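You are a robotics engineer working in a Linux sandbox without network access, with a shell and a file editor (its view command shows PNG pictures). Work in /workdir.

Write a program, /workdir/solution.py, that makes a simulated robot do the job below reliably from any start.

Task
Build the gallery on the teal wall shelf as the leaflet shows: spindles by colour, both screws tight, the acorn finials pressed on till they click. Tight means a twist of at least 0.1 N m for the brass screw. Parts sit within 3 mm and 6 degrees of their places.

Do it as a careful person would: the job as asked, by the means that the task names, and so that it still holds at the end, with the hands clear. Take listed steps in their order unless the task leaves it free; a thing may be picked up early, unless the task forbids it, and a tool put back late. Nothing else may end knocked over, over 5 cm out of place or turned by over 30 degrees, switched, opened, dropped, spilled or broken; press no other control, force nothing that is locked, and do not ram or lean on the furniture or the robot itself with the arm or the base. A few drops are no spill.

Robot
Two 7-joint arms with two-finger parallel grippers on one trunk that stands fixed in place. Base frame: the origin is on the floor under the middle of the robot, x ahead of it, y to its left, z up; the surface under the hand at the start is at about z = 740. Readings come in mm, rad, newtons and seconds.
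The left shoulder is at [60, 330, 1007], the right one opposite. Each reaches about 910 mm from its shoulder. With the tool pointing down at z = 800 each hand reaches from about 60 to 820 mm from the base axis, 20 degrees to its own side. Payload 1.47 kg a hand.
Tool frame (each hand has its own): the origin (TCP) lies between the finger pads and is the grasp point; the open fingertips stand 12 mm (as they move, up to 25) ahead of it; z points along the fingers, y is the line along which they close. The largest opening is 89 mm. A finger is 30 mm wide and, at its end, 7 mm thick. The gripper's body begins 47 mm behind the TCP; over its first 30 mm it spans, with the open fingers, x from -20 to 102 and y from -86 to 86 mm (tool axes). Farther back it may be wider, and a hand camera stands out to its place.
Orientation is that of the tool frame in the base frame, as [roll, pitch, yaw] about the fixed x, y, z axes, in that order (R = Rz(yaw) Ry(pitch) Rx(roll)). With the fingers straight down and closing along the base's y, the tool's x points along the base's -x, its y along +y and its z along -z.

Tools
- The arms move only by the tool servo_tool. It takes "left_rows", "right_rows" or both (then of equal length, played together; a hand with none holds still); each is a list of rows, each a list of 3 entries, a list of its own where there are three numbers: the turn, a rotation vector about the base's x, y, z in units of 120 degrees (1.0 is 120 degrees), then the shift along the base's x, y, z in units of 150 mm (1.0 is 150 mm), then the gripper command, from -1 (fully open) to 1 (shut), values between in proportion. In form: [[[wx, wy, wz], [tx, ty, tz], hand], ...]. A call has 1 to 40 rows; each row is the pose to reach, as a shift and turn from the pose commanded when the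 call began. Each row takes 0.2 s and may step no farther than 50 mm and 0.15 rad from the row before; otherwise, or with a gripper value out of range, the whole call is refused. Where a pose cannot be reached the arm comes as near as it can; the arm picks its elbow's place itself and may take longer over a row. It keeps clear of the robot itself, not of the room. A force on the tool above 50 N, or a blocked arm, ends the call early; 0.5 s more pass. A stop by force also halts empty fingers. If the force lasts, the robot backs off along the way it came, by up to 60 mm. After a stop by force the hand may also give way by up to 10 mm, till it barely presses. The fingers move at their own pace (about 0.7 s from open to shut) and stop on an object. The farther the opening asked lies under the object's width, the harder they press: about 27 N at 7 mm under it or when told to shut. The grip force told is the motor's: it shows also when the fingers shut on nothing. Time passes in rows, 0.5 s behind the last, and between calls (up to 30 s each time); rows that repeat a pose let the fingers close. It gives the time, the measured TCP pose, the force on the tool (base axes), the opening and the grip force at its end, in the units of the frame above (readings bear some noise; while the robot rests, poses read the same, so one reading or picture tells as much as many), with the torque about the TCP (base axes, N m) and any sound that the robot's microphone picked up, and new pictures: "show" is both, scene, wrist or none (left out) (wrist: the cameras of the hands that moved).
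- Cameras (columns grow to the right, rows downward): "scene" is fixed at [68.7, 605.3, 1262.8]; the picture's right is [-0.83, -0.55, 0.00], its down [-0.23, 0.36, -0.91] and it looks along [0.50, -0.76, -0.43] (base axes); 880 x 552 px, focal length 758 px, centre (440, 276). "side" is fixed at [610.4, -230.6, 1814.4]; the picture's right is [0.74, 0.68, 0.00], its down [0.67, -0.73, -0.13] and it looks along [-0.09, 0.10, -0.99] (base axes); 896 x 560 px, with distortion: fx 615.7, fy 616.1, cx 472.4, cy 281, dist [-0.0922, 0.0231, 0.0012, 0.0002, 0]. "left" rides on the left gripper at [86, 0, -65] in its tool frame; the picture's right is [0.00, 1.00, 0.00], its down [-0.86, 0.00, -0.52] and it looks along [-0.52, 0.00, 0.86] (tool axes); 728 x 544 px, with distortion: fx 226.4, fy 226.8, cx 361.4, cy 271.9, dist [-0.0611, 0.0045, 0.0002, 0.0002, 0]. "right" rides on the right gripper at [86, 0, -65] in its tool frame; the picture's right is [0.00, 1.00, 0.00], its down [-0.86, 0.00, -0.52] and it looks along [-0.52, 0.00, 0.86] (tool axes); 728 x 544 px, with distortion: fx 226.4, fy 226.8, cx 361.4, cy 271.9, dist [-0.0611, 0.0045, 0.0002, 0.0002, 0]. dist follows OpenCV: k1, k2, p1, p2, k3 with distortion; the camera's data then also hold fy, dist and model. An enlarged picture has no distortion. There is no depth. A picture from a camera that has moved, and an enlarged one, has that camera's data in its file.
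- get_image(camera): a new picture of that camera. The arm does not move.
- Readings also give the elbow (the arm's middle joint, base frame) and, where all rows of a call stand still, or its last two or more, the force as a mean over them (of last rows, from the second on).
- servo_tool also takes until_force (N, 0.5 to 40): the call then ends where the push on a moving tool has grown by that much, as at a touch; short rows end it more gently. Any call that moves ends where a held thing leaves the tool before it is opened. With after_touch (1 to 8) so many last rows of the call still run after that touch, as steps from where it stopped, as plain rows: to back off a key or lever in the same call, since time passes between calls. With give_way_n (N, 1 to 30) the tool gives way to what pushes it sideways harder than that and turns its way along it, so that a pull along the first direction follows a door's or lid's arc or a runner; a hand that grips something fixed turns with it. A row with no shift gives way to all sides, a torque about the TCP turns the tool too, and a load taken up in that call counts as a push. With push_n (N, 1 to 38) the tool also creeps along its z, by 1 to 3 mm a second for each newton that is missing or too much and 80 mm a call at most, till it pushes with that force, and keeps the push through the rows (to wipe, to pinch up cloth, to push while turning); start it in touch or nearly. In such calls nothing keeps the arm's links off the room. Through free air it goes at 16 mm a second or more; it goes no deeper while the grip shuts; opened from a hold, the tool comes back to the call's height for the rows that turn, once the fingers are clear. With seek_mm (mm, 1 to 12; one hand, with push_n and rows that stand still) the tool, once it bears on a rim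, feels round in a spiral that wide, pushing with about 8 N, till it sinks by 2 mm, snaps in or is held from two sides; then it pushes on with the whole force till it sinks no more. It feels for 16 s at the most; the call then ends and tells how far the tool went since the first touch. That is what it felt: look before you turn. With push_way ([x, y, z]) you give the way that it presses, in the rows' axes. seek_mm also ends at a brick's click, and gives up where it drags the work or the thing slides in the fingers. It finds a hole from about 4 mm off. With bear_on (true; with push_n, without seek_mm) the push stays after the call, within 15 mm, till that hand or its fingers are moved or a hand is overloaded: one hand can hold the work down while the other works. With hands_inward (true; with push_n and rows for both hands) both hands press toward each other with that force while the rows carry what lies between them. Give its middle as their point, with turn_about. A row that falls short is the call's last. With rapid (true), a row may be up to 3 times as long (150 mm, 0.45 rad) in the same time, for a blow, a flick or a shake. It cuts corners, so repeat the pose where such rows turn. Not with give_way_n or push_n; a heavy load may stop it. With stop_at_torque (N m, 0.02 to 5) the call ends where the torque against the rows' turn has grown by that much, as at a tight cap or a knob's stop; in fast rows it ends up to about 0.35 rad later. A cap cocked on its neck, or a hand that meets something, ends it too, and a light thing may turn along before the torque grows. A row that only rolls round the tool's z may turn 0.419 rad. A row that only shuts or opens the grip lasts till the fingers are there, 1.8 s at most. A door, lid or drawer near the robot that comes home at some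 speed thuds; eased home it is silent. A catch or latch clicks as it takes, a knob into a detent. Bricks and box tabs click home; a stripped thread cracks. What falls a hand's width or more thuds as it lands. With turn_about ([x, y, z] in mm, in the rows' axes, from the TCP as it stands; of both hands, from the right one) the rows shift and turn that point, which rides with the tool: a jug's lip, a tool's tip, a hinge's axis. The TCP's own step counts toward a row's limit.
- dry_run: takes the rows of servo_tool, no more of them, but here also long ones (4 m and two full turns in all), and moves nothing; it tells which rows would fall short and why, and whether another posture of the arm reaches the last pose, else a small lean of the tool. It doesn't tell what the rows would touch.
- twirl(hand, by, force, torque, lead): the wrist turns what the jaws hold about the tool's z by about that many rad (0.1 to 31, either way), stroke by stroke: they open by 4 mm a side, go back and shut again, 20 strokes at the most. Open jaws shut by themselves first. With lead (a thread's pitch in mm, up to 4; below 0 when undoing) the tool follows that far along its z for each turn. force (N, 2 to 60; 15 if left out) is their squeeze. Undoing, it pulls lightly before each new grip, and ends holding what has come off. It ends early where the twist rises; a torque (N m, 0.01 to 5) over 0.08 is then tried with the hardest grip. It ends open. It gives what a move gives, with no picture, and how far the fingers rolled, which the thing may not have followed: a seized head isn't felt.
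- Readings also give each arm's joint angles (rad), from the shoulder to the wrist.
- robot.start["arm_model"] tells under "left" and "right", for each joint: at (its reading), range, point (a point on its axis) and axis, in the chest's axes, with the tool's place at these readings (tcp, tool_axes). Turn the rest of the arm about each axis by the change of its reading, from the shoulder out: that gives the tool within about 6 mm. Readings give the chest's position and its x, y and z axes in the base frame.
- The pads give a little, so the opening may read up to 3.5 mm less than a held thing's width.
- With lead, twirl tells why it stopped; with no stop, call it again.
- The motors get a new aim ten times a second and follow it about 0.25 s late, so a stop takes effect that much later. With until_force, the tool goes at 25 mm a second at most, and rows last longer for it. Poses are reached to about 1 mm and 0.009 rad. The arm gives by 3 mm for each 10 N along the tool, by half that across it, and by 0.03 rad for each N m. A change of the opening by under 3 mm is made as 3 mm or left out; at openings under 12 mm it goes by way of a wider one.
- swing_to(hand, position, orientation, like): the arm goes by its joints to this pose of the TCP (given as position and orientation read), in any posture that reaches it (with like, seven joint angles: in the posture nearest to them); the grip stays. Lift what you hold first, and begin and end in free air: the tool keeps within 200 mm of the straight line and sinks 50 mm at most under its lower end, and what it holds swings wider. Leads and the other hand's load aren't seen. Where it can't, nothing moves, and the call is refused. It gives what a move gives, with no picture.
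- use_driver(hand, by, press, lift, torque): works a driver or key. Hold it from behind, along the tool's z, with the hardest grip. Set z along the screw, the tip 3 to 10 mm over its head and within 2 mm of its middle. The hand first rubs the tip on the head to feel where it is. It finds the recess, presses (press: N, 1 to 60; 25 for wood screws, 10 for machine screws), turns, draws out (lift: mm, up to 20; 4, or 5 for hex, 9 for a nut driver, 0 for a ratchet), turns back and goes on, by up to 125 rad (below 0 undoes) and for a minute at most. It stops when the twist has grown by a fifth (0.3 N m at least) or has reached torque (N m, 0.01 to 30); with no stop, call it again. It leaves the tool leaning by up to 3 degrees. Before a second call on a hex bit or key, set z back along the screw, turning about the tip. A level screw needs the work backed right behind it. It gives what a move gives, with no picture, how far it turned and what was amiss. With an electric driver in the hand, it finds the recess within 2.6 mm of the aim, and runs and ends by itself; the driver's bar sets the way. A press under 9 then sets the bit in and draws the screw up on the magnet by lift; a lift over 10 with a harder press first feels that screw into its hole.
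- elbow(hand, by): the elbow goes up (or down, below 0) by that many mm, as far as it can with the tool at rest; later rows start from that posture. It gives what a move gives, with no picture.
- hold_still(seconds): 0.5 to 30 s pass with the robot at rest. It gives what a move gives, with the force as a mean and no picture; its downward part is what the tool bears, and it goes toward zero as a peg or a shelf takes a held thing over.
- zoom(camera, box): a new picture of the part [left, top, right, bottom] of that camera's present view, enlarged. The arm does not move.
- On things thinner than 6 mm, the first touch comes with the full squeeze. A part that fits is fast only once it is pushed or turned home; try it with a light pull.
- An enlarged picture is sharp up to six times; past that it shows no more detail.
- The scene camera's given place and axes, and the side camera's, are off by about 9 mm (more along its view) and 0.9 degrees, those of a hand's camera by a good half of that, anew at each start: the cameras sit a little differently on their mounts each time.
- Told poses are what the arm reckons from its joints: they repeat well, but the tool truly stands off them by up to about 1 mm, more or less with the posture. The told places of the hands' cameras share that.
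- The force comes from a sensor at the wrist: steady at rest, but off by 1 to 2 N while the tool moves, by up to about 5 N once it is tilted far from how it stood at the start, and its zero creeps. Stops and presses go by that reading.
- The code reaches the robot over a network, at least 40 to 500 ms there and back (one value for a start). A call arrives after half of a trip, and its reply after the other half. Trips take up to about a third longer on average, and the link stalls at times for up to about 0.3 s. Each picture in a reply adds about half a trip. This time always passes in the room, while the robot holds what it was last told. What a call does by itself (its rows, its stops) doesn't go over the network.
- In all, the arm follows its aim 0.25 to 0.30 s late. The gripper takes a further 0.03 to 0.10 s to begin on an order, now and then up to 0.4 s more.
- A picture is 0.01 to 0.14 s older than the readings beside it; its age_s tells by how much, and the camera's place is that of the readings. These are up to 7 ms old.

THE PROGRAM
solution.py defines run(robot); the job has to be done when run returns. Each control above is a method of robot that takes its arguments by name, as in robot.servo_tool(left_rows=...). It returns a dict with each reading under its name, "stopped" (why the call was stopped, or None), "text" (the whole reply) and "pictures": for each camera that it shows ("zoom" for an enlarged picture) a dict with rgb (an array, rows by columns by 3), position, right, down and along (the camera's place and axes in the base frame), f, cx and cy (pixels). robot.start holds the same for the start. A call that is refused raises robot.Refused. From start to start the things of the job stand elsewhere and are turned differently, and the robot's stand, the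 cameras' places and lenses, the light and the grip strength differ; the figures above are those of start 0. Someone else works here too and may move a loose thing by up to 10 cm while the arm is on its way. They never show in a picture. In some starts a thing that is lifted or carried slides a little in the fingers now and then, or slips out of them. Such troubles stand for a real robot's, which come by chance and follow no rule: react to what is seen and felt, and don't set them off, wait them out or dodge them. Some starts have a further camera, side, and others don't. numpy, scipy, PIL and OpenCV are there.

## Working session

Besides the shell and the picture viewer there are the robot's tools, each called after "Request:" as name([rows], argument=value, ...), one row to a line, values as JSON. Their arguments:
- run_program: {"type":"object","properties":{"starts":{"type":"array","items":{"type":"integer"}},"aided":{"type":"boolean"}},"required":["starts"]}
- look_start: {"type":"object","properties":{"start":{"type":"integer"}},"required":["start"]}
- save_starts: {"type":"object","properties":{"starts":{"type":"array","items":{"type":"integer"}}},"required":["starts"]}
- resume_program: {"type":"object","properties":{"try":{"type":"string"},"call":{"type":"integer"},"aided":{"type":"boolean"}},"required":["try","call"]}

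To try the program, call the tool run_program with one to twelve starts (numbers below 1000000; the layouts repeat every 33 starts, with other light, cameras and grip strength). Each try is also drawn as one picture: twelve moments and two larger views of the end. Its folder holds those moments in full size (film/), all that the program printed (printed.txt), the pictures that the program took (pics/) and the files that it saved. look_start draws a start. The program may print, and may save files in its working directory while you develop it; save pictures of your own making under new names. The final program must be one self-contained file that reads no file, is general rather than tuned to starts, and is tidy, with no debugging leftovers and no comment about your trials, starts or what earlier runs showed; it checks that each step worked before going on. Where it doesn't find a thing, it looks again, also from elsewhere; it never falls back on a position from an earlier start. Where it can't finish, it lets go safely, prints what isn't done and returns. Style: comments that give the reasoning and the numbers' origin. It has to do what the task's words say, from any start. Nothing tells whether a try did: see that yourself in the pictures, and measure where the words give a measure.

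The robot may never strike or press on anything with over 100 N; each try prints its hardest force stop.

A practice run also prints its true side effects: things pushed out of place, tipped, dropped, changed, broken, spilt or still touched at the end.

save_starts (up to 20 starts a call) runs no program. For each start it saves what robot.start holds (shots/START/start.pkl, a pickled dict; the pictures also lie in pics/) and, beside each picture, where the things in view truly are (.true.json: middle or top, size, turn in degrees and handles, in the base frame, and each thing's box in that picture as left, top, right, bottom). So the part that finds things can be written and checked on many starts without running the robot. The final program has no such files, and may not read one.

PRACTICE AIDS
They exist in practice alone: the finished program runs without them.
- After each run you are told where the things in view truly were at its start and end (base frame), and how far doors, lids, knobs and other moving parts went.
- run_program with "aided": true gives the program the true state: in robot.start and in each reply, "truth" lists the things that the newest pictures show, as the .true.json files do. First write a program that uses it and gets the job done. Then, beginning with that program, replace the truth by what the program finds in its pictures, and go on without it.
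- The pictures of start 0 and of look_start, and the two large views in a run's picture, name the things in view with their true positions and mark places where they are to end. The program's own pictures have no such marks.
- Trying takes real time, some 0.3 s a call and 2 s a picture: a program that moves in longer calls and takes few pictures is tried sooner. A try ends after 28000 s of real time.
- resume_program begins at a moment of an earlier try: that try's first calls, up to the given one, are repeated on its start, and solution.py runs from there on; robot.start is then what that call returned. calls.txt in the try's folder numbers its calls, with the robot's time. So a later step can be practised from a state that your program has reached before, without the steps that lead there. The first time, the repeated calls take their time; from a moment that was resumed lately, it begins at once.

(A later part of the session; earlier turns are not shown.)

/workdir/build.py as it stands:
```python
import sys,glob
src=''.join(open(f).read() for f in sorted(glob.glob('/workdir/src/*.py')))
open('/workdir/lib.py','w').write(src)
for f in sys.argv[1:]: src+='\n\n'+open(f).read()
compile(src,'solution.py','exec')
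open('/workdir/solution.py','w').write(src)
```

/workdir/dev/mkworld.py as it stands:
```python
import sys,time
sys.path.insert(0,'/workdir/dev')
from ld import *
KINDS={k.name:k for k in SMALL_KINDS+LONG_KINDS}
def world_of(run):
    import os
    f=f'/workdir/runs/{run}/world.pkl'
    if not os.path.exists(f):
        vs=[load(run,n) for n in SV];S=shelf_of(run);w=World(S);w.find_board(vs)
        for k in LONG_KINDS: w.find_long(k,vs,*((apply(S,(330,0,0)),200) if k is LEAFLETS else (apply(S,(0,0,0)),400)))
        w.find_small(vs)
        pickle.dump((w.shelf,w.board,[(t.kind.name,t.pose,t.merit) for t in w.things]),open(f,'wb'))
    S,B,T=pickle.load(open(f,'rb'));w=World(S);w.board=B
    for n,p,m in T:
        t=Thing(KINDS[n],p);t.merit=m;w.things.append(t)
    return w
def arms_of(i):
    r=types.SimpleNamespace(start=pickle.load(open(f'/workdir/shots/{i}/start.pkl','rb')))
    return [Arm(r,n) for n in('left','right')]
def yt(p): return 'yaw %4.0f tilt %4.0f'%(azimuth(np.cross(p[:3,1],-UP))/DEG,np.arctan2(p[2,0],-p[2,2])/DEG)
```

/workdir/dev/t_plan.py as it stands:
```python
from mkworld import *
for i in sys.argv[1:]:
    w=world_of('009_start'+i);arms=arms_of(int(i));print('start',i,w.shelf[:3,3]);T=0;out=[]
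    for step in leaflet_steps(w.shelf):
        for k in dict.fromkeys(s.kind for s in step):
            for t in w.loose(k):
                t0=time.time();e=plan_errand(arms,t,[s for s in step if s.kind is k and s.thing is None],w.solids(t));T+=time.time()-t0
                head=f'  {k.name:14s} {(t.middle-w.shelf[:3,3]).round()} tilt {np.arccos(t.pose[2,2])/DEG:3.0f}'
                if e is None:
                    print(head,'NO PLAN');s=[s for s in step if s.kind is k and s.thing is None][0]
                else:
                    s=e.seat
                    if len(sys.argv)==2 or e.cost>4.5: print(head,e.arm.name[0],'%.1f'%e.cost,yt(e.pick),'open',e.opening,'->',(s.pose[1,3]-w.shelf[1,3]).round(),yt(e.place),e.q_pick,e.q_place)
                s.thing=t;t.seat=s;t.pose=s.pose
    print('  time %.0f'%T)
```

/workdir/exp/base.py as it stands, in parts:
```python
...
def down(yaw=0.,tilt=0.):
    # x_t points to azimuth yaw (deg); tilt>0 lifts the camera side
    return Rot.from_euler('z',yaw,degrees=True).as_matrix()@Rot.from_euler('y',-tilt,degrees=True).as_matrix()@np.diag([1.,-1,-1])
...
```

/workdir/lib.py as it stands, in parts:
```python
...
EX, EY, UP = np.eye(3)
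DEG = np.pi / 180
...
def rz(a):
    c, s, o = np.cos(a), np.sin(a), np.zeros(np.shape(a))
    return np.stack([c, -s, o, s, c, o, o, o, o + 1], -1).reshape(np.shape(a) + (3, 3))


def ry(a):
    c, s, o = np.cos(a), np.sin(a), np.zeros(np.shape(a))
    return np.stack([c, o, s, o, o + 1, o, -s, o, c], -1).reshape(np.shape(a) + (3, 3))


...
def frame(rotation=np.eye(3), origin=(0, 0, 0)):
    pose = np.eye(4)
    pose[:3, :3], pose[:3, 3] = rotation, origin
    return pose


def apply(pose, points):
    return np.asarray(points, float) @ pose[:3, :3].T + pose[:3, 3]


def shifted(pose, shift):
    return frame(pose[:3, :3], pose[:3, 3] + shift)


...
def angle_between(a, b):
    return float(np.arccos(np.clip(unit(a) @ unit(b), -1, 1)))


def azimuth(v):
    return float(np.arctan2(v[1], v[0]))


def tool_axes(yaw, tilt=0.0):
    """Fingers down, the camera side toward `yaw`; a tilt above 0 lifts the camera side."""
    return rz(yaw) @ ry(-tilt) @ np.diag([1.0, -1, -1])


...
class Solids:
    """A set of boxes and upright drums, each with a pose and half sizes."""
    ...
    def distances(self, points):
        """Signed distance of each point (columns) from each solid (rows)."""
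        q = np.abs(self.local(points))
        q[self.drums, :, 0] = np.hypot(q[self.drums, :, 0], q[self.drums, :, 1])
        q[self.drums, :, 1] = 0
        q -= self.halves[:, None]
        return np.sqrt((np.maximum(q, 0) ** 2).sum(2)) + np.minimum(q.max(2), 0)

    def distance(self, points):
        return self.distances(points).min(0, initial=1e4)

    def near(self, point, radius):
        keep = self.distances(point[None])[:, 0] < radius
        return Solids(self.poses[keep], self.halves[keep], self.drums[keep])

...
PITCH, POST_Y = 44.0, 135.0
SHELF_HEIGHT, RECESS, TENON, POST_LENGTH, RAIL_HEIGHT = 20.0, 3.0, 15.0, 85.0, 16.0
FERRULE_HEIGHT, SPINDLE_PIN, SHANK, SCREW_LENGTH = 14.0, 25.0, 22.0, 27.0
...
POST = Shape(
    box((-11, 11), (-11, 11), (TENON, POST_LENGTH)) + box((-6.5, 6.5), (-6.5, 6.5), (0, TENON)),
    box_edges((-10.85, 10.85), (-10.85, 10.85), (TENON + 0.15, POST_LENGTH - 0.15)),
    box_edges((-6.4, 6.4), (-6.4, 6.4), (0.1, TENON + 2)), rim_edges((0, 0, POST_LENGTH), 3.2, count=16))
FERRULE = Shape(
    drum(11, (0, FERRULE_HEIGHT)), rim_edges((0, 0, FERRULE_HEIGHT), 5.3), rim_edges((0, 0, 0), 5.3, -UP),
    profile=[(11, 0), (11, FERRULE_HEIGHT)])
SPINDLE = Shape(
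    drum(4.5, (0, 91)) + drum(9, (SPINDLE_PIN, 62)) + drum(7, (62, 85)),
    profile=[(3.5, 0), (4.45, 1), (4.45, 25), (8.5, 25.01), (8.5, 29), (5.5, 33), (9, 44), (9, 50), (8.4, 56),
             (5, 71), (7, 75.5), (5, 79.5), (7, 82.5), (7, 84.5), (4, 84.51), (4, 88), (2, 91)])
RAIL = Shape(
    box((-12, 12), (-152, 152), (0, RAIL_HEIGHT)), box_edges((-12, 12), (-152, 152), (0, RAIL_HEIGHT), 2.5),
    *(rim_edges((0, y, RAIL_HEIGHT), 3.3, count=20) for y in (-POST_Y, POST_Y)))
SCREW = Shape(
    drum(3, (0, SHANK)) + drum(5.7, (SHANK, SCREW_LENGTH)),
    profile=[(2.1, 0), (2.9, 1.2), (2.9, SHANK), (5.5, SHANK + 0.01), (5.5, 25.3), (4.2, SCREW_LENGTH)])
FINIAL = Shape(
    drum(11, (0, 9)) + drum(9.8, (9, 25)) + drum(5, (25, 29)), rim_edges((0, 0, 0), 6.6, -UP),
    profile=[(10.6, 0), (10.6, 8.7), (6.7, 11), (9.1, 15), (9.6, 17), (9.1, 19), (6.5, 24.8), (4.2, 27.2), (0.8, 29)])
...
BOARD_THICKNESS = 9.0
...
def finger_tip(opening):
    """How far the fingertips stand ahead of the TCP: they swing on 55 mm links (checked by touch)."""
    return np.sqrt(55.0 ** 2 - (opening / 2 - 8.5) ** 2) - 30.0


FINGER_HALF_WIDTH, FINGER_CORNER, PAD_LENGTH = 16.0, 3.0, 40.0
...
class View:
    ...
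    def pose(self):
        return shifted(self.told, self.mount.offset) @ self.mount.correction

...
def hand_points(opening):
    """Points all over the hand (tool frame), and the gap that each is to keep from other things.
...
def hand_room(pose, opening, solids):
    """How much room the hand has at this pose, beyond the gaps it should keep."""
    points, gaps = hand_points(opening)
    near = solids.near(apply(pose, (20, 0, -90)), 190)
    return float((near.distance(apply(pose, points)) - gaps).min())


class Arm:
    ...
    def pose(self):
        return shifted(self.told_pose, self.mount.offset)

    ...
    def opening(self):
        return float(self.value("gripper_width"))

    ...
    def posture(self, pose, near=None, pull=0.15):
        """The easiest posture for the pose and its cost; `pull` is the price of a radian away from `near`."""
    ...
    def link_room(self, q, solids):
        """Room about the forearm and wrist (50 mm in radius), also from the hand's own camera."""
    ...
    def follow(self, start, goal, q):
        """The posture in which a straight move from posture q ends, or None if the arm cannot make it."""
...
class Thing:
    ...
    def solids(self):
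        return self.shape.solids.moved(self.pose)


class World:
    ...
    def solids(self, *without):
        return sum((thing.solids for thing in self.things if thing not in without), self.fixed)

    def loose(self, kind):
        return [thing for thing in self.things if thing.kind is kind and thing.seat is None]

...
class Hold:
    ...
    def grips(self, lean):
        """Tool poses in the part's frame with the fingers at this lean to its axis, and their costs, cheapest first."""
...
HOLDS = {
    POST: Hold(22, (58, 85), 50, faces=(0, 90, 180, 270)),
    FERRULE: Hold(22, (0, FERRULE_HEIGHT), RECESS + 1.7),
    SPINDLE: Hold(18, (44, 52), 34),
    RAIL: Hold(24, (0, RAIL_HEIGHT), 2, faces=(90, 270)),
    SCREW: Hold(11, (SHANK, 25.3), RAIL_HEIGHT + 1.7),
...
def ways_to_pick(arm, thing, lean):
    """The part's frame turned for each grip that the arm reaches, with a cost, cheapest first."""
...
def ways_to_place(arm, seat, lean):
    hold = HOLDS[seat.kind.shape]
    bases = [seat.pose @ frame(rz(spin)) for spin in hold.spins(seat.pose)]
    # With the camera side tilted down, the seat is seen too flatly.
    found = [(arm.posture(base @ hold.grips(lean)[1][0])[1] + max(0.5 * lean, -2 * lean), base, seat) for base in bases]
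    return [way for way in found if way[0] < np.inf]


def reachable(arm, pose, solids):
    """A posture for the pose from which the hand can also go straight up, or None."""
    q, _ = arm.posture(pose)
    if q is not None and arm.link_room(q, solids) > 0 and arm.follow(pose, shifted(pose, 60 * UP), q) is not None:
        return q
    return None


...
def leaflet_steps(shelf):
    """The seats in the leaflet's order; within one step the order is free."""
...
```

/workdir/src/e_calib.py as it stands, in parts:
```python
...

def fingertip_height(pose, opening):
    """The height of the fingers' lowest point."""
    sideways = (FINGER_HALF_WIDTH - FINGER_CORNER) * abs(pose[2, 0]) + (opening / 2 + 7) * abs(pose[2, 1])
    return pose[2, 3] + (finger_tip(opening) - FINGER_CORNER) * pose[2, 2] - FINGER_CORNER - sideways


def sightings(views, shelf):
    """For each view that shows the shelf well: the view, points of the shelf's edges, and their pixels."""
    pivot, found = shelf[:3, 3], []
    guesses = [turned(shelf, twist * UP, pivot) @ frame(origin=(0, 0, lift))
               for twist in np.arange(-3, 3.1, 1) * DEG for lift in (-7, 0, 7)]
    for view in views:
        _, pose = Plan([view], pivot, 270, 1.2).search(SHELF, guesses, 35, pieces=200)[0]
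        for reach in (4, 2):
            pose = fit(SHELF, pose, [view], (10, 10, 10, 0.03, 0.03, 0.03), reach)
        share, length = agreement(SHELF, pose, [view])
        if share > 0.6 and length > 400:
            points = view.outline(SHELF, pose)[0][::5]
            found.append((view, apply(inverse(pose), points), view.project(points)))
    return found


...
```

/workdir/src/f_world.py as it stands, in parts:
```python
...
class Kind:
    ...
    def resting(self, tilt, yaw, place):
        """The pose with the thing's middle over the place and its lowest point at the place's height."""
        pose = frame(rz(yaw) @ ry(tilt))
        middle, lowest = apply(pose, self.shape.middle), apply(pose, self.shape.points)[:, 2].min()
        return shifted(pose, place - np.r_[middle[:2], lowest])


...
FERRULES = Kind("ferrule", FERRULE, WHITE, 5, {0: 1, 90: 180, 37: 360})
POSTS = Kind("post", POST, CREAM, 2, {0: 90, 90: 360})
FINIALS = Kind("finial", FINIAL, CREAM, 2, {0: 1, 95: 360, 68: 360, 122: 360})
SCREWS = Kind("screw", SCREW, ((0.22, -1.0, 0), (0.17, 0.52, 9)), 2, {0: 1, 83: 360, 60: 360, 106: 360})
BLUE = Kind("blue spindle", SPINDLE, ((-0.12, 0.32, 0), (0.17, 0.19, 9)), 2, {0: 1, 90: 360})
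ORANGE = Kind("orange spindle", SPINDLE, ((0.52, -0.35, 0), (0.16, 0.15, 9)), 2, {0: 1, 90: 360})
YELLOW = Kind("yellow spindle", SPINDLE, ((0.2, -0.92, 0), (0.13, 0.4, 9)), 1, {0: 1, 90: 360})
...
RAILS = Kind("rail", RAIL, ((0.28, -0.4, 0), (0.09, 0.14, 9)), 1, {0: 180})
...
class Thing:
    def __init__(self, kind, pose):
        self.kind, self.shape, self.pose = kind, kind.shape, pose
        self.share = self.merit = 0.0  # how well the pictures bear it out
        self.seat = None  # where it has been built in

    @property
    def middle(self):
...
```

```bash
cd /workdir/dev && cat > t_why3.py <<'EOF'
from mkworld import *
def built(w,upto):
    for step in leaflet_steps(w.shelf)[:upto]:
        for s in step:
            l=w.loose(s.kind)
            if l: t=l[0];s.thing=t;t.seat=s;t.pose=s.pose
for i,k,p in [(0,'screw',(51,-212)),(10,'finial',(53,-235)),(11,'screw',(56,-254))]:
    w=world_of(f'009_start{i}');arms=arms_of(i)
    t=min(w.loose(KINDS[k]),key=lambda t:np.linalg.norm((t.middle-w.shelf[:3,3])[:2]-p));print(i,k,t.middle,t.pose[:3,2])
    built(w,4);S=w.solids(t);arm=arms[1];hold=HOLDS[t.shape]
    seats=[s for st in leaflet_steps(w.shelf) for s in st if s.kind is t.kind]
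    for lean in np.array([60,75,83,90,95,105])*DEG:
        c,g=hold.grips(lean);ways=ways_to_pick(arm,t,lean)
        if not ways: continue
        op=hold.width+5;P,G=hand_points(op);best=(-99,)
        for j,gg in enumerate(g):
            D=(S+t.solids).distances(apply(ways[0][1]@gg,P))-G
            a,b=np.unravel_index(D.argmin(),D.shape)
            best=max(best,(D.min(),j,a,tuple(P[b].round())))
        print('  lean',round(lean/DEG),len(g),best,len(S.poses))
        pl=sorted((x for s in seats for x in ways_to_place(arm,s,lean)),key=lambda x:x[0])
        for s in seats:
            print('      ',[(round(azimuth(b[:3,0])/DEG),round(hand_room(b@g[best[1]],hold.width+8,S)),reachable(arm,b@g[best[1]],S) is not None) for _,b,ss in pl if ss is s][:8])
EOF
python3 t_why3.py 2>&1 | sed 's/np.float64//g; s/np.int64//g'
```

```text
0 screw [ 607.32 -341.06  753.37] [-0.95  0.29  0.12]
  lean 60 24 ((-8.419283560202643), 9, (12), ((8.0), (52.0), (-88.0))) 48
       [(90, 2, True), (-75, 2, True), (105, 2, True), (-90, 2, True), (75, 2, True), (-60, 2, True), (-105, 2, True), (120, 2, True)]
       [(105, 2, True), (90, 2, True), (-45, 2, True), (120, 2, True), (0, 2, True), (-30, 2, True), (75, 2, True), (-60, 2, True)]
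  lean 75 60 ((-7.342620190106914), 26, (12), ((24.0), (50.0), (-75.0))) 48
       [(90, 4, True), (-75, -8, True), (-90, -9, True), (105, 4, True), (75, 4, True), (-60, 4, True), (-105, -8, True), (120, 4, True)]
       [(-30, 4, True), (105, -8, True), (75, -8, True), (-15, 4, True), (0, 4, True), (-45, 4, True), (120, 4, True), (-60, 4, True)]
  lean 83 87 ((-6.329075538599056), 25, (5), ((12.0), (-15.0), (21.0))) 48
       [(90, 2, True), (-75, -9, True), (-60, -7, True), (-90, -10, False), (105, 2, True), (75, 2, True), (-105, -9, True), (120, 2, True)]
       [(75, -9, True), (105, -9, True), (-15, 2, True), (120, -7, True), (-45, 2, True), (90, -10, False), (-30, 2, True), (0, 2, True)]
  lean 90 112 ((-6.266572547596117), 54, (5), ((15.0), (-15.0), (24.0))) 48
       [(-75, -11, True), (90, 2, True), (-60, -8, True), (75, 2, True), (105, 2, True), (-90, -11, False), (-105, -11, False), (120, 2, True)]
       [(-15, 2, True), (105, -11, False), (90, -11, False), (-45, 2, True), (120, -9, True), (-30, 2, True), (75, -11, True), (0, 2, True)]
  lean 95 126 ((-6.296489296789639), 12, (5), ((8.0), (-22.0), (16.0))) 48
       [(90, 1, True), (-75, -13, False), (75, 1, True), (105, 1, True), (-60, -13, True), (-90, -13, False), (-105, -13, False), (120, 1, True)]
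       [(90, -13, False), (-15, 1, True), (-45, 1, True), (105, -13, False), (120, -13, False), (75, -13, False), (-30, 1, True), (-60, 1, True)]
  lean 105 162 ((-4.340752653587581), 131, (5), ((8.0), (-8.0), (25.0))) 48
       [(-75, -12, True), (90, -1, False), (105, -5, False), (-90, -13, False), (75, 0, True), (-60, -13, True), (-105, -12, False), (120, -14, False)]
       [(90, -13, False), (105, -12, False), (-30, -1, True), (-15, 0, True), (120, -13, False), (-45, -1, True), (75, -12, True), (0, 0, True)]
10 finial [ 711.7  -314.77  760.54] [-0.02  1.   -0.09]
  lean 60 10 ((-10.826893610115121), 9, (12), ((34.0), (-52.0), (-114.0))) 47
       [(-60, 4, True), (75, 5, True), (90, 5, True), (-45, 4, True), (-15, 4, True), (-75, 5, True), (30, 4, True), (45, 4, True)]
       [(30, 4, True), (45, 4, True), (15, 4, True), (-15, 4, True), (60, 4, True), (-30, 4, True), (90, 5, True), (0, 4, True)]
  lean 75 31 ((-1.110098191759814), 1, (5), ((8.0), (-27.0), (16.0))) 47
       [(45, 2, True), (90, 4, True), (-60, 2, True), (-30, 2, True), (75, 3, True), (-75, -7, True), (60, 2, True), (-15, 2, True)]
       [(60, 2, True), (0, 2, True), (75, -7, True), (15, 2, True), (-15, 2, True), (105, -7, True), (90, -10, True), (45, 2, True)]
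  lean 83 51 ((-1.1030802395756805), 0, (5), ((8.0), (-27.0), (16.0))) 47
       [(-60, -7, True), (-30, 2, True), (-45, 0, True), (60, 2, True), (90, 3, True), (75, 3, True), (45, 2, True), (-75, -9, True)]
       [(0, 2, True), (60, -7, True), (75, -9, True), (-15, 2, True), (-30, 2, True), (90, -10, False), (15, 2, True), (105, -9, True)]
  lean 90 84 ((-1.0898049005155972), 14, (5), ((8.0), (-27.0), (16.0))) 47
       [(60, 2, True), (-45, -8, True), (90, 3, True), (-30, 2, True), (-60, -8, True), (-75, -11, False), (75, 2, True), (45, 2, True)]
       [(0, 2, True), (75, -11, False), (-15, 2, True), (60, -8, True), (-30, 2, True), (90, -11, False), (105, -11, False), (45, -8, True)]
  lean 95 91 ((-0.4512485632010972), 38, (5), ((8.0), (-27.0), (16.0))) 47
       [(-45, -5, True), (60, 1, True), (-60, -12, True), (90, 3, True), (-75, -12, False), (75, 1, True), (-30, 0, True), (45, 1, True)]
       [(75, -12, False), (-15, 1, True), (0, 1, True), (90, -12, False), (60, -12, True), (-30, 1, True), (105, -12, False), (45, -5, True)]
  lean 105 124 ((0.635724541193595), 96, (5), ((-9.0), (-27.0), (16.0))) 47
       [(-45, -10, True), (75, 0, True), (60, 1, True), (-60, -13, True), (90, 3, True), (-30, -2, True), (-75, -12, True), (45, 1, True)]
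       [(75, -12, True), (-15, 0, True), (90, -13, False), (-30, 1, True), (0, 1, True), (60, -13, True), (45, -10, True), (30, -2, True)]
11 screw [ 664.64 -383.91  753.29] [-0.83 -0.54  0.12]
  lean 60 24 ((-6.5393598032021), 21, (5), ((8.0), (22.0), (10.0))) 48
       [(75, 3, True), (-60, 3, True), (-75, 3, True), (90, 3, True), (-90, 3, True), (105, 3, True), (60, 3, True), (30, 3, True)]
       [(-15, 3, True), (-30, 3, True), (90, 3, True), (0, 3, True), (105, 3, True), (60, 3, True), (-45, 3, True), (15, 3, True)]
  lean 75 60 ((-6.61517240396053), 15, (5), ((8.0), (15.0), (10.0))) 48
       [(75, 3, True), (-60, 3, True), (-75, -10, True), (90, 3, True), (-30, 3, True), (-90, -10, True), (105, 3, True), (45, 3, True)]
       [(-15, 3, True), (0, 3, True), (90, -10, True), (105, -10, True), (75, -10, True), (-45, 3, True), (60, 3, True), (120, 3, True)]
  lean 83 87 ((-6.3479779946277795), 25, (5), ((16.0), (12.0), (21.0))) 48
       [(75, 2, True), (-60, -7, True), (90, 2, True), (-75, -9, True), (60, 2, True), (-90, -10, False), (-45, 1, True), (105, 2, True)]
       [(-15, 2, True), (75, -9, True), (105, -9, True), (0, 2, True), (-30, 2, True), (60, -7, True), (90, -10, False), (-45, 2, True)]
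  lean 90 112 ((-6.111813470225046), 110, (5), ((12.0), (15.0), (21.0))) 48
       [(75, 7, True), (90, 7, True), (-75, -12, True), (-60, -12, True), (60, 7, True), (-90, -12, False), (-45, -3, True), (105, 7, True)]
       [(-15, 7, True), (75, -12, True), (-30, 7, True), (-45, 7, True), (90, -12, False), (105, -12, False), (0, 7, True), (60, -12, True)]
  lean 95 126 ((-5.7429656264432944), 87, (5), ((15.0), (15.0), (24.0))) 48
       [(-60, -12, True), (90, 1, True), (-75, -12, False), (75, 1, True), (105, 1, True), (-90, -12, False), (60, 1, True), (-45, -5, True)]
       [(-15, 1, True), (75, -12, False), (90, -12, False), (105, -12, False), (-30, 1, True), (0, 1, True), (-45, 1, True), (60, -12, True)]
  lean 105 162 ((-2.8239282783411728), 131, (5), ((12.0), (15.0), (25.0))) 48
       [(75, 0, True), (90, -1, False), (-75, -12, True), (-60, -13, True), (-90, -13, False), (105, -3, False), (60, 0, True), (-45, -8, True)]
       [(90, -13, False), (-15, 0, True), (75, -12, True), (-30, -1, True), (105, -12, False), (0, 0, True), (60, -13, True), (-45, -1, True)]
```

```bash
cd /workdir && cat > src/g_plan.py <<'EOF'


# ---------------------------------------------------------------------------------------------
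# Choosing hand and grip
# ---------------------------------------------------------------------------------------------

class Hold:
    """A grip across a part's axis: `width` lies between the pads along the stretch `zone` of that axis.

    `faces` lists in degrees the turns about the axis that give the same grip; a turned part has any.
    """

    def __init__(self, width, zone, faces=None, price=0.0):
        self.width, self.zone, self.price = width, zone, price
        self.faces = None if faces is None else np.array(faces) * DEG

    def bases(self, shape, pose):
        """The frames from which `grips` count, one for each way round that the part can be taken."""
        level = np.arctan2(pose[2, 1], pose[2, 0] + 1e-3)
        spins = level + np.arange(24) * 15 * DEG if self.faces is None else self.faces
        return [pose @ frame(rz(spin)) for spin in spins]

    @functools.lru_cache(None)
    def grips(self, lean):
        """The costs and tool poses of the grips with the fingers at this lean to the axis, cheapest first."""
        axes, tip = tool_axes(0, lean), finger_tip(self.width)
        across, along = (v.ravel() for v in np.meshgrid(np.arange(-18, 18.1, 1.5), np.arange(-8, 24.1, 0.75)))
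        poses = np.tile(frame(axes), (len(across), 1, 1))
        poses[:, :3, 3] = np.mean(self.zone) * UP - np.stack([across, 0 * across, tip - along], 1) @ axes.T
        x, _, z = ((np.linspace(*self.zone, 12)[:, None] * UP - poses[:, None, :3, 3]) @ axes).T
        depth = np.minimum(FINGER_HALF_WIDTH - np.abs(x), np.minimum(tip - z, z - tip + PAD_LENGTH))
        # The part should lie well inside the pads, but not so deep that the hand is in its way.
        costs = self.price + 3 * (1 - np.clip(depth / 5, 0, 1).mean(0)) + 0.015 * np.abs(across) + 0.01 * np.abs(along - 14)
        firm = np.flatnonzero(((depth > 2).mean(0) > 0.1) & (depth.max(0) > 2.5))
        firm = firm[costs[firm].argsort()]
        return costs[firm], poses[firm]


class EndHold(Hold):
    """A grip on both ends of a lying part, for where a wall leaves no room at its side."""

    def bases(self, shape, pose):
        yaws = azimuth(pose[:3, 2]) + np.array([0.5, -0.5]) * np.pi
        return [frame(rz(yaw), apply(pose, shape.middle)) for yaw in yaws if abs(pose[2, 2]) < 0.2]


# The first hold of each part is the one in which it is built in; the others only serve to move it.
HOLDS = {
    POST: [Hold(22, (58, 85), faces=(0, 90, 180, 270)), Hold(22, (20, 80), faces=(0, 90, 180, 270))],
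    FERRULE: [Hold(22, (0, FERRULE_HEIGHT)), EndHold(FERRULE_HEIGHT, (-4, 8), price=2)],
    SPINDLE: [Hold(18, (44, 52))],
    RAIL: [Hold(24, (0, RAIL_HEIGHT), faces=(90, 270))],
    SCREW: [Hold(11, (SHANK, 25.3)), EndHold(SCREW_LENGTH, (0, 1.5), price=2)],
    FINIAL: [Hold(21.2, (0, 8.7)), EndHold(29, (-3, 0), price=1)]}
LEANS = np.array([0, 15, 30, 45, 60, 75, 90, 105, -15, -30, -45]) * DEG
SLACK = 4.0  # a side, when the fingers let go


class Seat:
    """A part's place. `entry` is how far over its end position its foot meets the rim; a bare spot has none."""

    def __init__(self, kind, pose, entry=None):
        self.kind, self.pose, self.entry = kind, pose, entry
        self.rim = apply(pose, kind.shape.points)[:, 2].min() + (entry or 0)
        self.thing = None


class Errand:
    """One part's way: the hand, the tool's poses and postures at both ends, and the opening to come with."""

    def __init__(self, arm, thing, hold, cost, pick, place):
        self.arm, self.thing, self.hold, self.cost = arm, thing, hold, cost
        self.pick, self.q_pick, self.opening = pick
        self.seat, self.place, self.q_place = place


def widened(solids, margin):
    """Grown sideways only, since the fingers have to come close to what a thing rests on."""
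    level = np.sqrt(1 - np.minimum(solids.poses[:, 2, :3] ** 2, 1))
    return Solids(solids.poses, solids.halves + margin * level, solids.drums)


def ways_to_hold(arm, hold, shape, poses, lean, skew):
    """The bases of the part at these poses that the arm reaches, each with its cost and its pose's index."""
    found = []
    for index, pose in enumerate(poses):
        for base in hold.bases(shape, pose):
            tool = base @ hold.grips(lean)[1][0]
            # The fingers must close nearly level and not point up, and the camera must not be slung under them.
            if abs(tool[2, 1]) < skew and tool[2, 2] < 0.3 and tool[2, 0] > -0.72:
                tilt = np.arctan2(tool[2, 0], -tool[2, 2])
                found.append((arm.posture(tool)[1] + max(0.5 * tilt, -1.2 * tilt) + 4 * abs(tool[2, 1]), base, index))
    return sorted((way for way in found if way[0] < np.inf), key=lambda way: way[0])


def reachable(arm, pose, solids):
    """A posture for the pose from which the hand can also go straight up, or None."""
    q, _ = arm.posture(pose)
    if q is not None and arm.link_room(q, solids) > 0 and arm.follow(pose, shifted(pose, 60 * UP), q) is not None:
        return q
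    return None


def first_clear(poses, opening, solids):
    """The index of the first pose at which the hand has room, or None."""
    points, gaps = hand_points(opening)
    solids, left = solids.near(apply(poses[0], (20, 0, -90)), 220), np.arange(len(poses))
    while len(left):
        room = solids.distance(apply(poses[left[0]], points)) - gaps
        worst = room.argmin()
        if room[worst] > 0.8:
            return left[0]
        # The same point of the hand rules out most of the other poses at little cost.
        left = left[solids.distance(poses[left, :3, :3] @ points[worst] + poses[left, :3, 3]) - gaps[worst] > 0.81]
    return None


def best_pick(arm, thing, width, costs, grips, ways, solids):
    """The cheapest grip that has room: its cost, the grip, and the tool's pose, posture and opening."""
    best = np.inf, None, None
    for crowding, gap, margin in ((0, 6, 5), (0.7, 4, 2.5), (2, 2.5, 1)):
        around = widened(solids, margin) + thing.solids
        for base_cost, base, _ in ways:
            within = base_cost + crowding + costs < best[0]
            i = first_clear(base @ grips[within], width + 2 * gap, around) if within.any() else None
            q = None if i is None else reachable(arm, base @ grips[i], solids)
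            if q is not None:
                best = base_cost + crowding + costs[i], grips[i], (base @ grips[i], q, width + 2 * gap)
    return best


def best_place(arm, seats, width, grip, ways, solids):
    """The cheapest way to bring that grip to one of the seats: its cost, and the seat, pose and posture."""
    best = np.inf, None
    for crowding, margin in ((0, 5), (0.7, 2)):
        around = widened(solids, margin)
        for base_cost, base, index in ways:
            if base_cost + crowding < best[0] and hand_room(base @ grip, width + 2 * SLACK, around) > 0.8:
                q = reachable(arm, base @ grip, solids)
                if q is not None:
                    best = base_cost + crowding, (seats[index], base @ grip, q)
    return best


def plan_errand(arms, thing, holds, seats, solids):
    """The cheapest way to take the thing to one of the seats in one grip, or None."""
    shape, options, best = thing.shape, [], None
    poses = [thing.pose] + [thing.pose @ frame(ry(np.pi), FERRULE_HEIGHT * UP)] * (shape is FERRULE)  # either end up
    plumb = np.round(angle_between(thing.pose[:3, 2], UP) / DEG) * DEG  # the lean with the fingers straight down
    for arm, hold, lean in itertools.product(arms, holds, {*LEANS, plumb}):
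        picks = ways_to_hold(arm, hold, shape, poses, lean, 0.3)
        places = ways_to_hold(arm, hold, shape, [seat.pose for seat in seats], lean, 0.1) if picks else []
        if places:
            costs, grips = hold.grips(lean)
            _, base, index = places[0]
            high = fingertip_height(base @ grips, hold.width) > seats[index].rim + 1.3
            if high.any():
                options.append((picks[0][0] + costs[high][0] + places[0][0], arm, hold, costs[high], grips[high], picks, places))
    for least, arm, hold, costs, grips, picks, places in sorted(options, key=lambda option: option[0]):
        if best is not None and least > best.cost:
            break
        pick_cost, grip, pick = best_pick(arm, thing, hold.width, costs, grips, picks, solids)
        if pick is not None:
            place_cost, place = best_place(arm, seats, hold.width, grip, places, solids)
            if place is not None and (best is None or pick_cost + place_cost < best.cost):
                best = Errand(arm, thing, hold, pick_cost + place_cost, pick, place)
    return best


def spare_seats(world, thing):
    """Poses on a free spot of the board, near the robot, where the thing can be put down and taken anew."""
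    grid = np.stack(np.meshgrid(np.arange(-125, 126, 25), np.arange(-350, 351, 25), [BOARD_THICKNESS]), -1)
    spots = apply(world.board, grid.reshape(-1, 3))
    solids = world.solids(thing)
    room = solids.distances(spots + 8 * UP)[solids.poses[:, 2, 3] > world.board_top].min(0) - thing.shape.radius
    spot = spots[(np.linalg.norm(spots[:, :2] - (480, 0), axis=1) / 100 + np.maximum(50 - room, 0) / 8).argmin()]
    tilts = [tilt for tilt, _ in thing.kind.rests[:2] if tilt > 0 or thing.shape in (FERRULE, FINIAL, RAIL)]
    return [[Seat(thing.kind, thing.kind.resting(tilt, yaw, spot))
             for yaw in (np.arange(12) * 30 * DEG if tilt > 0 or thing.shape is RAIL else [0])] for tilt in tilts]


def plan(arms, thing, seats, world):
    """An errand to one of the seats or, if no good grip serves at both ends, to a spare spot on the way."""
    solids = world.solids(thing)
    direct = plan_errand(arms, thing, HOLDS[thing.shape][:1], seats, solids)
    if direct is not None and (direct.cost < 6.5 or thing.set_aside):
        return direct
    found = [direct]
    for spots in spare_seats(world, thing):
        errand = plan_errand(arms, thing, HOLDS[thing.shape], spots, solids)
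        if errand is not None:
            errand.cost += 2.5 + 2 * (thing.shape is FERRULE and errand.seat.pose[2, 2] < 0.5)  # on its side it may roll
            found.append(errand)
    return min(filter(None, found), key=lambda errand: errand.cost, default=None)


def leaflet_steps(shelf):
    """The seats in the leaflet's order; within one step the order is free."""
    row, ends = PITCH * np.arange(-2, 3), (-POST_Y, POST_Y)
    post_top = POST_LENGTH - TENON
    rail_top = post_top + RAIL_HEIGHT

    def seats(kinds, ys, z, entry):
        return [Seat(kind, shelf @ frame(origin=(0, y, z)), entry) for kind, y in zip(itertools.cycle(kinds), ys)]

    return [seats([POSTS], ends, -TENON, TENON),
            seats([FERRULES], row, -RECESS, RECESS),
            seats([BLUE, ORANGE, YELLOW, ORANGE], row, FERRULE_HEIGHT - RECESS - SPINDLE_PIN, SPINDLE_PIN),
            seats([RAILS], [0], post_top, 7),
            seats([SCREWS], ends, post_top, RAIL_HEIGHT),
            seats([FINIALS], ends, rail_top, SCREW_LENGTH - SHANK)]
EOF
python3 - <<'EOF'
s=open('/workdir/src/e_calib.py').read()
a=s.index('def fingertip_height');b=s.index('def sightings')
s=s[:a]+'''def fingertip_height(pose, opening):
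    """The height of the fingers' lowest point, for one pose or many."""
    x, y, z, height = np.moveaxis(pose[..., 2, :], -1, 0)
    sideways = (FINGER_HALF_WIDTH - FINGER_CORNER) * np.abs(x) + (opening / 2 + 7) * np.abs(y)
    return height + (finger_tip(opening) - FINGER_CORNER) * z - FINGER_CORNER - sideways


'''+s[b:]
open('/workdir/src/e_calib.py','w').write(s)
s=open('/workdir/src/f_world.py').read()
s=s.replace("        self.seat = None  # where it has been built in\n","        self.seat = None  # where it has been built in\n        self.set_aside = False  # whether it has been put down on a spare spot\n")
open('/workdir/src/f_world.py','w').write(s)
s=open('/workdir/src/g_plan.py').read()
s=s.replace('''    def __init__(self, kind, pose, entry=None):
        self.kind, self.pose, self.entry = kind, pose, entry
        self.rim = apply(pose, kind.shape.points)[:, 2].min() + (entry or 0)
''','''    def __init__(self, kind, pose, entry=0.0):
        self.kind, self.pose, self.entry = kind, pose, entry
        # The finial's rim is the screw's head, which is narrower than the fingers stand apart.
        self.floor = apply(pose, kind.shape.points)[:, 2].min() + entry * (kind is not FINIALS)
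''').replace("seats[index].rim + 1.3","seats[index].floor + 1.3")
open('/workdir/src/g_plan.py','w').write(s)
s=open('/workdir/dev/t_plan.py').read()
s=s.replace("e=plan_errand(arms,t,[s for s in step if s.kind is k and s.thing is None],w.solids(t));T+=time.time()-t0","free=[s for s in step if s.kind is k and s.thing is None];e=plan(arms,t,free,w);T+=time.time()-t0")
s=s.replace("                if e is None:","""                if e is not None and not e.seat.entry:
                    print(head,'RELAY',e.arm.name[0],'%.1f'%e.cost,type(e.hold).__name__,yt(e.pick),'open',e.opening,'->',(e.seat.pose[:3,3]-w.shelf[:3,3]).round(),yt(e.place))
                    t.pose=e.seat.pose;t.set_aside=True;e=plan(arms,t,free,w);head='      then'
                if e is None or not e.seat.entry:""")
open('/workdir/dev/t_plan.py','w').write(s)
EOF
python3 build.py && cd dev && (python3 t_plan.py 0 1 2 7 8 9 > /tmp/a.txt & python3 t_plan.py 10 11 12 14 15 18 > /tmp/b.txt; wait); cat /tmp/a.txt /tmp/b.txt
```

```text
start 0 [ 555.98 -129.07  769.06]
  screw          [  51. -212.  -16.] tilt  83 RELAY r 3.9 Hold yaw  163 tilt   -0 open 23 -> [-84. 125. -17.] yaw  180 tilt   -0
  time 9
start 1 [707.41  24.02 769.7 ]
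  ferrule        [140. -84. -13.] tilt   0 NO PLAN
  finial         [  74. -292.  -10.] tilt  95 RELAY r 3.1 Hold yaw  -17 tilt   10 open 33.2 -> [-160.  -32.   -9.] yaw   30 tilt   10
  time 9
start 2 [658.36  24.22 769.24]
  screw          [ -27. -181.  -16.] tilt  83 RELAY r 5.4 Hold yaw  -78 tilt   -8 open 19 -> [-141.  -14.  -17.] yaw -120 tilt   -8
  finial         [  51. -286.  -10.] tilt  95 RELAY r 3.9 EndHold yaw  -34 tilt    0 open 41 -> [-141.  -13.   -9.] yaw  -30 tilt    0
  time 10
start 7 [ 658.24 -126.4   769.48]
  screw          [  63. -296.  -16.] tilt  83 RELAY r 4.0 Hold yaw -153 tilt   -0 open 23 -> [-148.  138.  -17.] yaw  -90 tilt   -0
  time 7
start 8 [607.5   20.21 768.86]
  ferrule        [-202. -249.  -18.] tilt  90 RELAY r 5.6 Hold yaw    6 tilt   -0 open 34 -> [-119. -169.   -9.] yaw -120 tilt    0
      then NO PLAN
  screw          [ -41. -176.  -16.] tilt  83 RELAY r 7.8 EndHold yaw   72 tilt   45 open 39.0 -> [-130.  -37.  -17.] yaw  -30 tilt   45
  finial         [   5. -418.  -19.] tilt  95 RELAY r 3.7 EndHold yaw  -84 tilt    0 open 41 -> [-123.  -11.   -9.] yaw -180 tilt    0
  time 11
start 9 [608.11  70.5  769.93]
  screw          [ 157. -232.  -25.] tilt  83 RELAY r 6.5 EndHold yaw   -0 tilt   15 open 39.0 -> [-129.  -64.  -17.] yaw   30 tilt   15
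  time 7
start 10 [658.32 -79.7  770.56]
  screw          [ -66. -172.  -16.] tilt  83 RELAY r 4.5 Hold yaw   51 tilt   22 open 23 -> [-160.   68.  -17.] yaw   30 tilt   22
  finial         [   2. -306.  -10.] tilt  95 RELAY r 3.8 EndHold yaw   49 tilt    0 open 41 -> [-162.   75.   -9.] yaw   90 tilt    0
  finial         [  53. -235.  -10.] tilt  95 RELAY r 3.9 EndHold yaw    1 tilt    0 open 41 -> [-162.   75.   -9.] yaw   90 tilt    0
  time 10
start 11 [ 608.87 -129.71  768.97]
  screw          [  56. -254.  -16.] tilt  83 RELAY r 3.5 Hold yaw -147 tilt    0 open 23 -> [-134.  118.  -17.] yaw   30 tilt   -0
  time 8
start 12 [658.88 -29.19 769.36]
  ferrule        [156. -32. -22.] tilt   0 NO PLAN
  finial         [  71. -331.  -10.] tilt  95 RELAY r 3.9 EndHold yaw    8 tilt    0 open 41 -> [-163.   24.   -9.] yaw   90 tilt    0
  time 10
start 14 [609.96 -78.07 769.36]
  time 8
start 15 [606.54 -26.36 768.65]
  post           [190. 239. -18.] tilt  90 RELAY l 5.1 Hold yaw   32 tilt   15 open 34 -> [-144. -139.   -9.] yaw  -60 tilt   15
  screw          [  47. -276.  -16.] tilt  83 RELAY r 7.3 Hold yaw  136 tilt   -0 open 16.0 -> [-123.   11.  -17.] yaw   90 tilt   -0
  time 9
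start 18 [ 705.96 -128.79  768.99]
  screw          [  46. -290.  -16.] tilt  83 RELAY r 5.2 Hold yaw -170 tilt    0 open 19 -> [-137.  118.  -17.] yaw  150 tilt   -0
  time 8
```

```bash
cd /workdir && python3 - <<'EOF'
s=open('/workdir/src/g_plan.py').read()
s=s.replace("LEANS = np.array([0, 15, 30, 45, 60, 75, 90, 105, -15, -30, -45]) * DEG","LEANS = np.array([0, 15, 30, 45, 60, 68, 75, 90, 105, -15, -30]) * DEG")
s=s.replace('''    tilts = [tilt for tilt, _ in thing.kind.rests[:2] if tilt > 0 or thing.shape in (FERRULE, FINIAL, RAIL)]
    return [[Seat(thing.kind, thing.kind.resting(tilt, yaw, spot))
             for yaw in (np.arange(12) * 30 * DEG if tilt > 0 or thing.shape is RAIL else [0])] for tilt in tilts]
''','''    return [[Seat(thing.kind, thing.kind.resting(tilt * DEG, yaw, spot))
             for yaw in (np.arange(12) * 30 * DEG if tilt > 0 or thing.shape is RAIL else [0])]
            for tilt in LAID_DOWN[thing.shape]]
''')
s=s.replace("LEANS = ","""# The tilts in degrees at which each can be put down. A ferrule let go at under 57 tips onto its face.
LAID_DOWN = {POST: [90], FERRULE: [0, 35, 90], SPINDLE: [90], RAIL: [0], SCREW: [83], FINIAL: [0, 95]}
LEANS = """)
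s=s.replace("errand.cost += 2.5 + 2 * (thing.shape is FERRULE and errand.seat.pose[2, 2] < 0.5)  # on its side it may roll","errand.cost += 2.5 + 4 * (thing.shape is FERRULE) * (1 - errand.seat.pose[2, 2])  # on its side it may roll")
open('/workdir/src/g_plan.py','w').write(s)
EOF
python3 build.py && cd dev && (python3 t_plan.py 2 8  > /tmp/a.txt & python3 t_plan.py 11 12 > /tmp/b.txt; wait); cat /tmp/a.txt /tmp/b.txt; python3 t_plan.py 9 | cut -c1-110
```

```text
start 2 [658.36  24.22 769.24]
  screw          [ -27. -181.  -16.] tilt  83 RELAY r 5.4 Hold yaw  -78 tilt   -8 open 19 -> [-141.  -14.  -17.] yaw -120 tilt   -8
  finial         [  51. -286.  -10.] tilt  95 RELAY r 3.9 EndHold yaw  -34 tilt    0 open 41 -> [-141.  -13.   -9.] yaw  -30 tilt    0
  time 11
start 8 [607.5   20.21 768.86]
  ferrule        [-202. -249.  -18.] tilt  90 l 5.6 yaw -174 tilt  -22 open 34 -> 44.0 yaw   60 tilt   68 [ 1.15  0.78 -0.01  1.55 -0.53  0.76 -1.51] [ 0.93  1.03 -0.14  1.29 -0.98  1.46  2.34]
  screw          [ -41. -176.  -16.] tilt  83 RELAY r 7.8 EndHold yaw   72 tilt   45 open 39.0 -> [-130.  -37.  -17.] yaw  -30 tilt   45
  finial         [   5. -418.  -19.] tilt  95 RELAY r 3.7 EndHold yaw  -84 tilt    0 open 41 -> [-123.  -11.   -9.] yaw -180 tilt    0
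  time 11
start 11 [ 608.87 -129.71  768.97]
  screw          [  56. -254.  -16.] tilt  83 RELAY r 3.5 Hold yaw -147 tilt    0 open 23 -> [-134.  118.  -17.] yaw   30 tilt   -0
  time 9
start 12 [658.88 -29.19 769.36]
  ferrule        [156. -32. -22.] tilt   0 NO PLAN
  finial         [  71. -331.  -10.] tilt  95 RELAY r 3.9 EndHold yaw    8 tilt    0 open 41 -> [-163.   24.   -9.] yaw   90 tilt    0
  time 12
start 9 [608.11  70.5  769.93]
  post           [-54. 387.  22.] tilt   0 l 0.1 yaw   13 tilt    0 open 34 -> 135.0 yaw   -0 tilt    0 [-0.24
  post           [ 25. 216.  22.] tilt   0 l 0.5 yaw -135 tilt    0 open 34 -> -135.0 yaw  -90 tilt    0 [ 0.0
  ferrule        [-94. -87. -13.] tilt   0 l 1.7 yaw   14 tilt    0 open 34 -> 88.0 yaw   90 tilt    0 [ 0.64 
  ferrule        [ -73. -371.  -13.] tilt   0 r 1.8 yaw  -27 tilt    0 open 34 -> -88.0 yaw   90 tilt    0 [ 0
  ferrule        [-163. -408.  -17.] tilt  41 r 2.3 yaw  -79 tilt    0 open 34 -> 0.0 yaw   30 tilt   41 [ 0.0
  ferrule        [-52.  -9. -13.] tilt   0 l 1.8 yaw   13 tilt    0 open 34 -> 44.0 yaw -120 tilt    0 [ 0.47 
  ferrule        [  66. -262.  -13.] tilt   0 r 2.1 yaw -118 tilt   -0 open 34 -> -44.0 yaw  105 tilt    0 [ 0
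  blue spindle   [-92. 295.  25.] tilt   0 l 0.1 yaw  -62 tilt    0 open 30 -> 88.0 yaw   90 tilt    0 [-0.08 
  blue spindle   [-22. 270.  26.] tilt   0 l 0.3 yaw -133 tilt   -0 open 30 -> -88.0 yaw   75 tilt    0 [-0.02
  orange spindle [-22. 325.  25.] tilt   0 l 0.1 yaw -103 tilt    0 open 30 -> 44.0 yaw -120 tilt    0 [-0.12 
  orange spindle [-92. 240.  25.] tilt   0 l 0.2 yaw  -31 tilt    0 open 30 -> -44.0 yaw  -45 tilt    0 [ 0.04
  yellow spindle [-95. 349.  26.] tilt   0 l 0.2 yaw   -8 tilt    0 open 30 -> 0.0 yaw  120 tilt    0 [-0.18  
  rail           [-135.   14.  -12.] tilt   2 l 2.5 yaw   90 tilt   -0 open 36 -> 0.0 yaw   90 tilt    0 [0.53
  screw          [ 157. -232.  -25.] tilt  83 RELAY r 6.5 EndHold yaw   -0 tilt   15 open 39.0 -> [-129.  -64.
      then l 2.0 yaw  -60 tilt   -0 open 23 -> 135.0 yaw  -75 tilt   83 [ 0.71  0.56 -0.03  1.86  0.03  0.73 -
  finial         [  39. -344.  -10.] tilt  95 r 3.2 yaw  161 tilt   -5 open 33.2 -> -135.0 yaw   75 tilt   90 
  finial         [  -2. -335.   -6.] tilt   0 r 2.8 yaw    1 tilt   30 open 33.2 -> 135.0 yaw   45 tilt   30 [
  time 8
```

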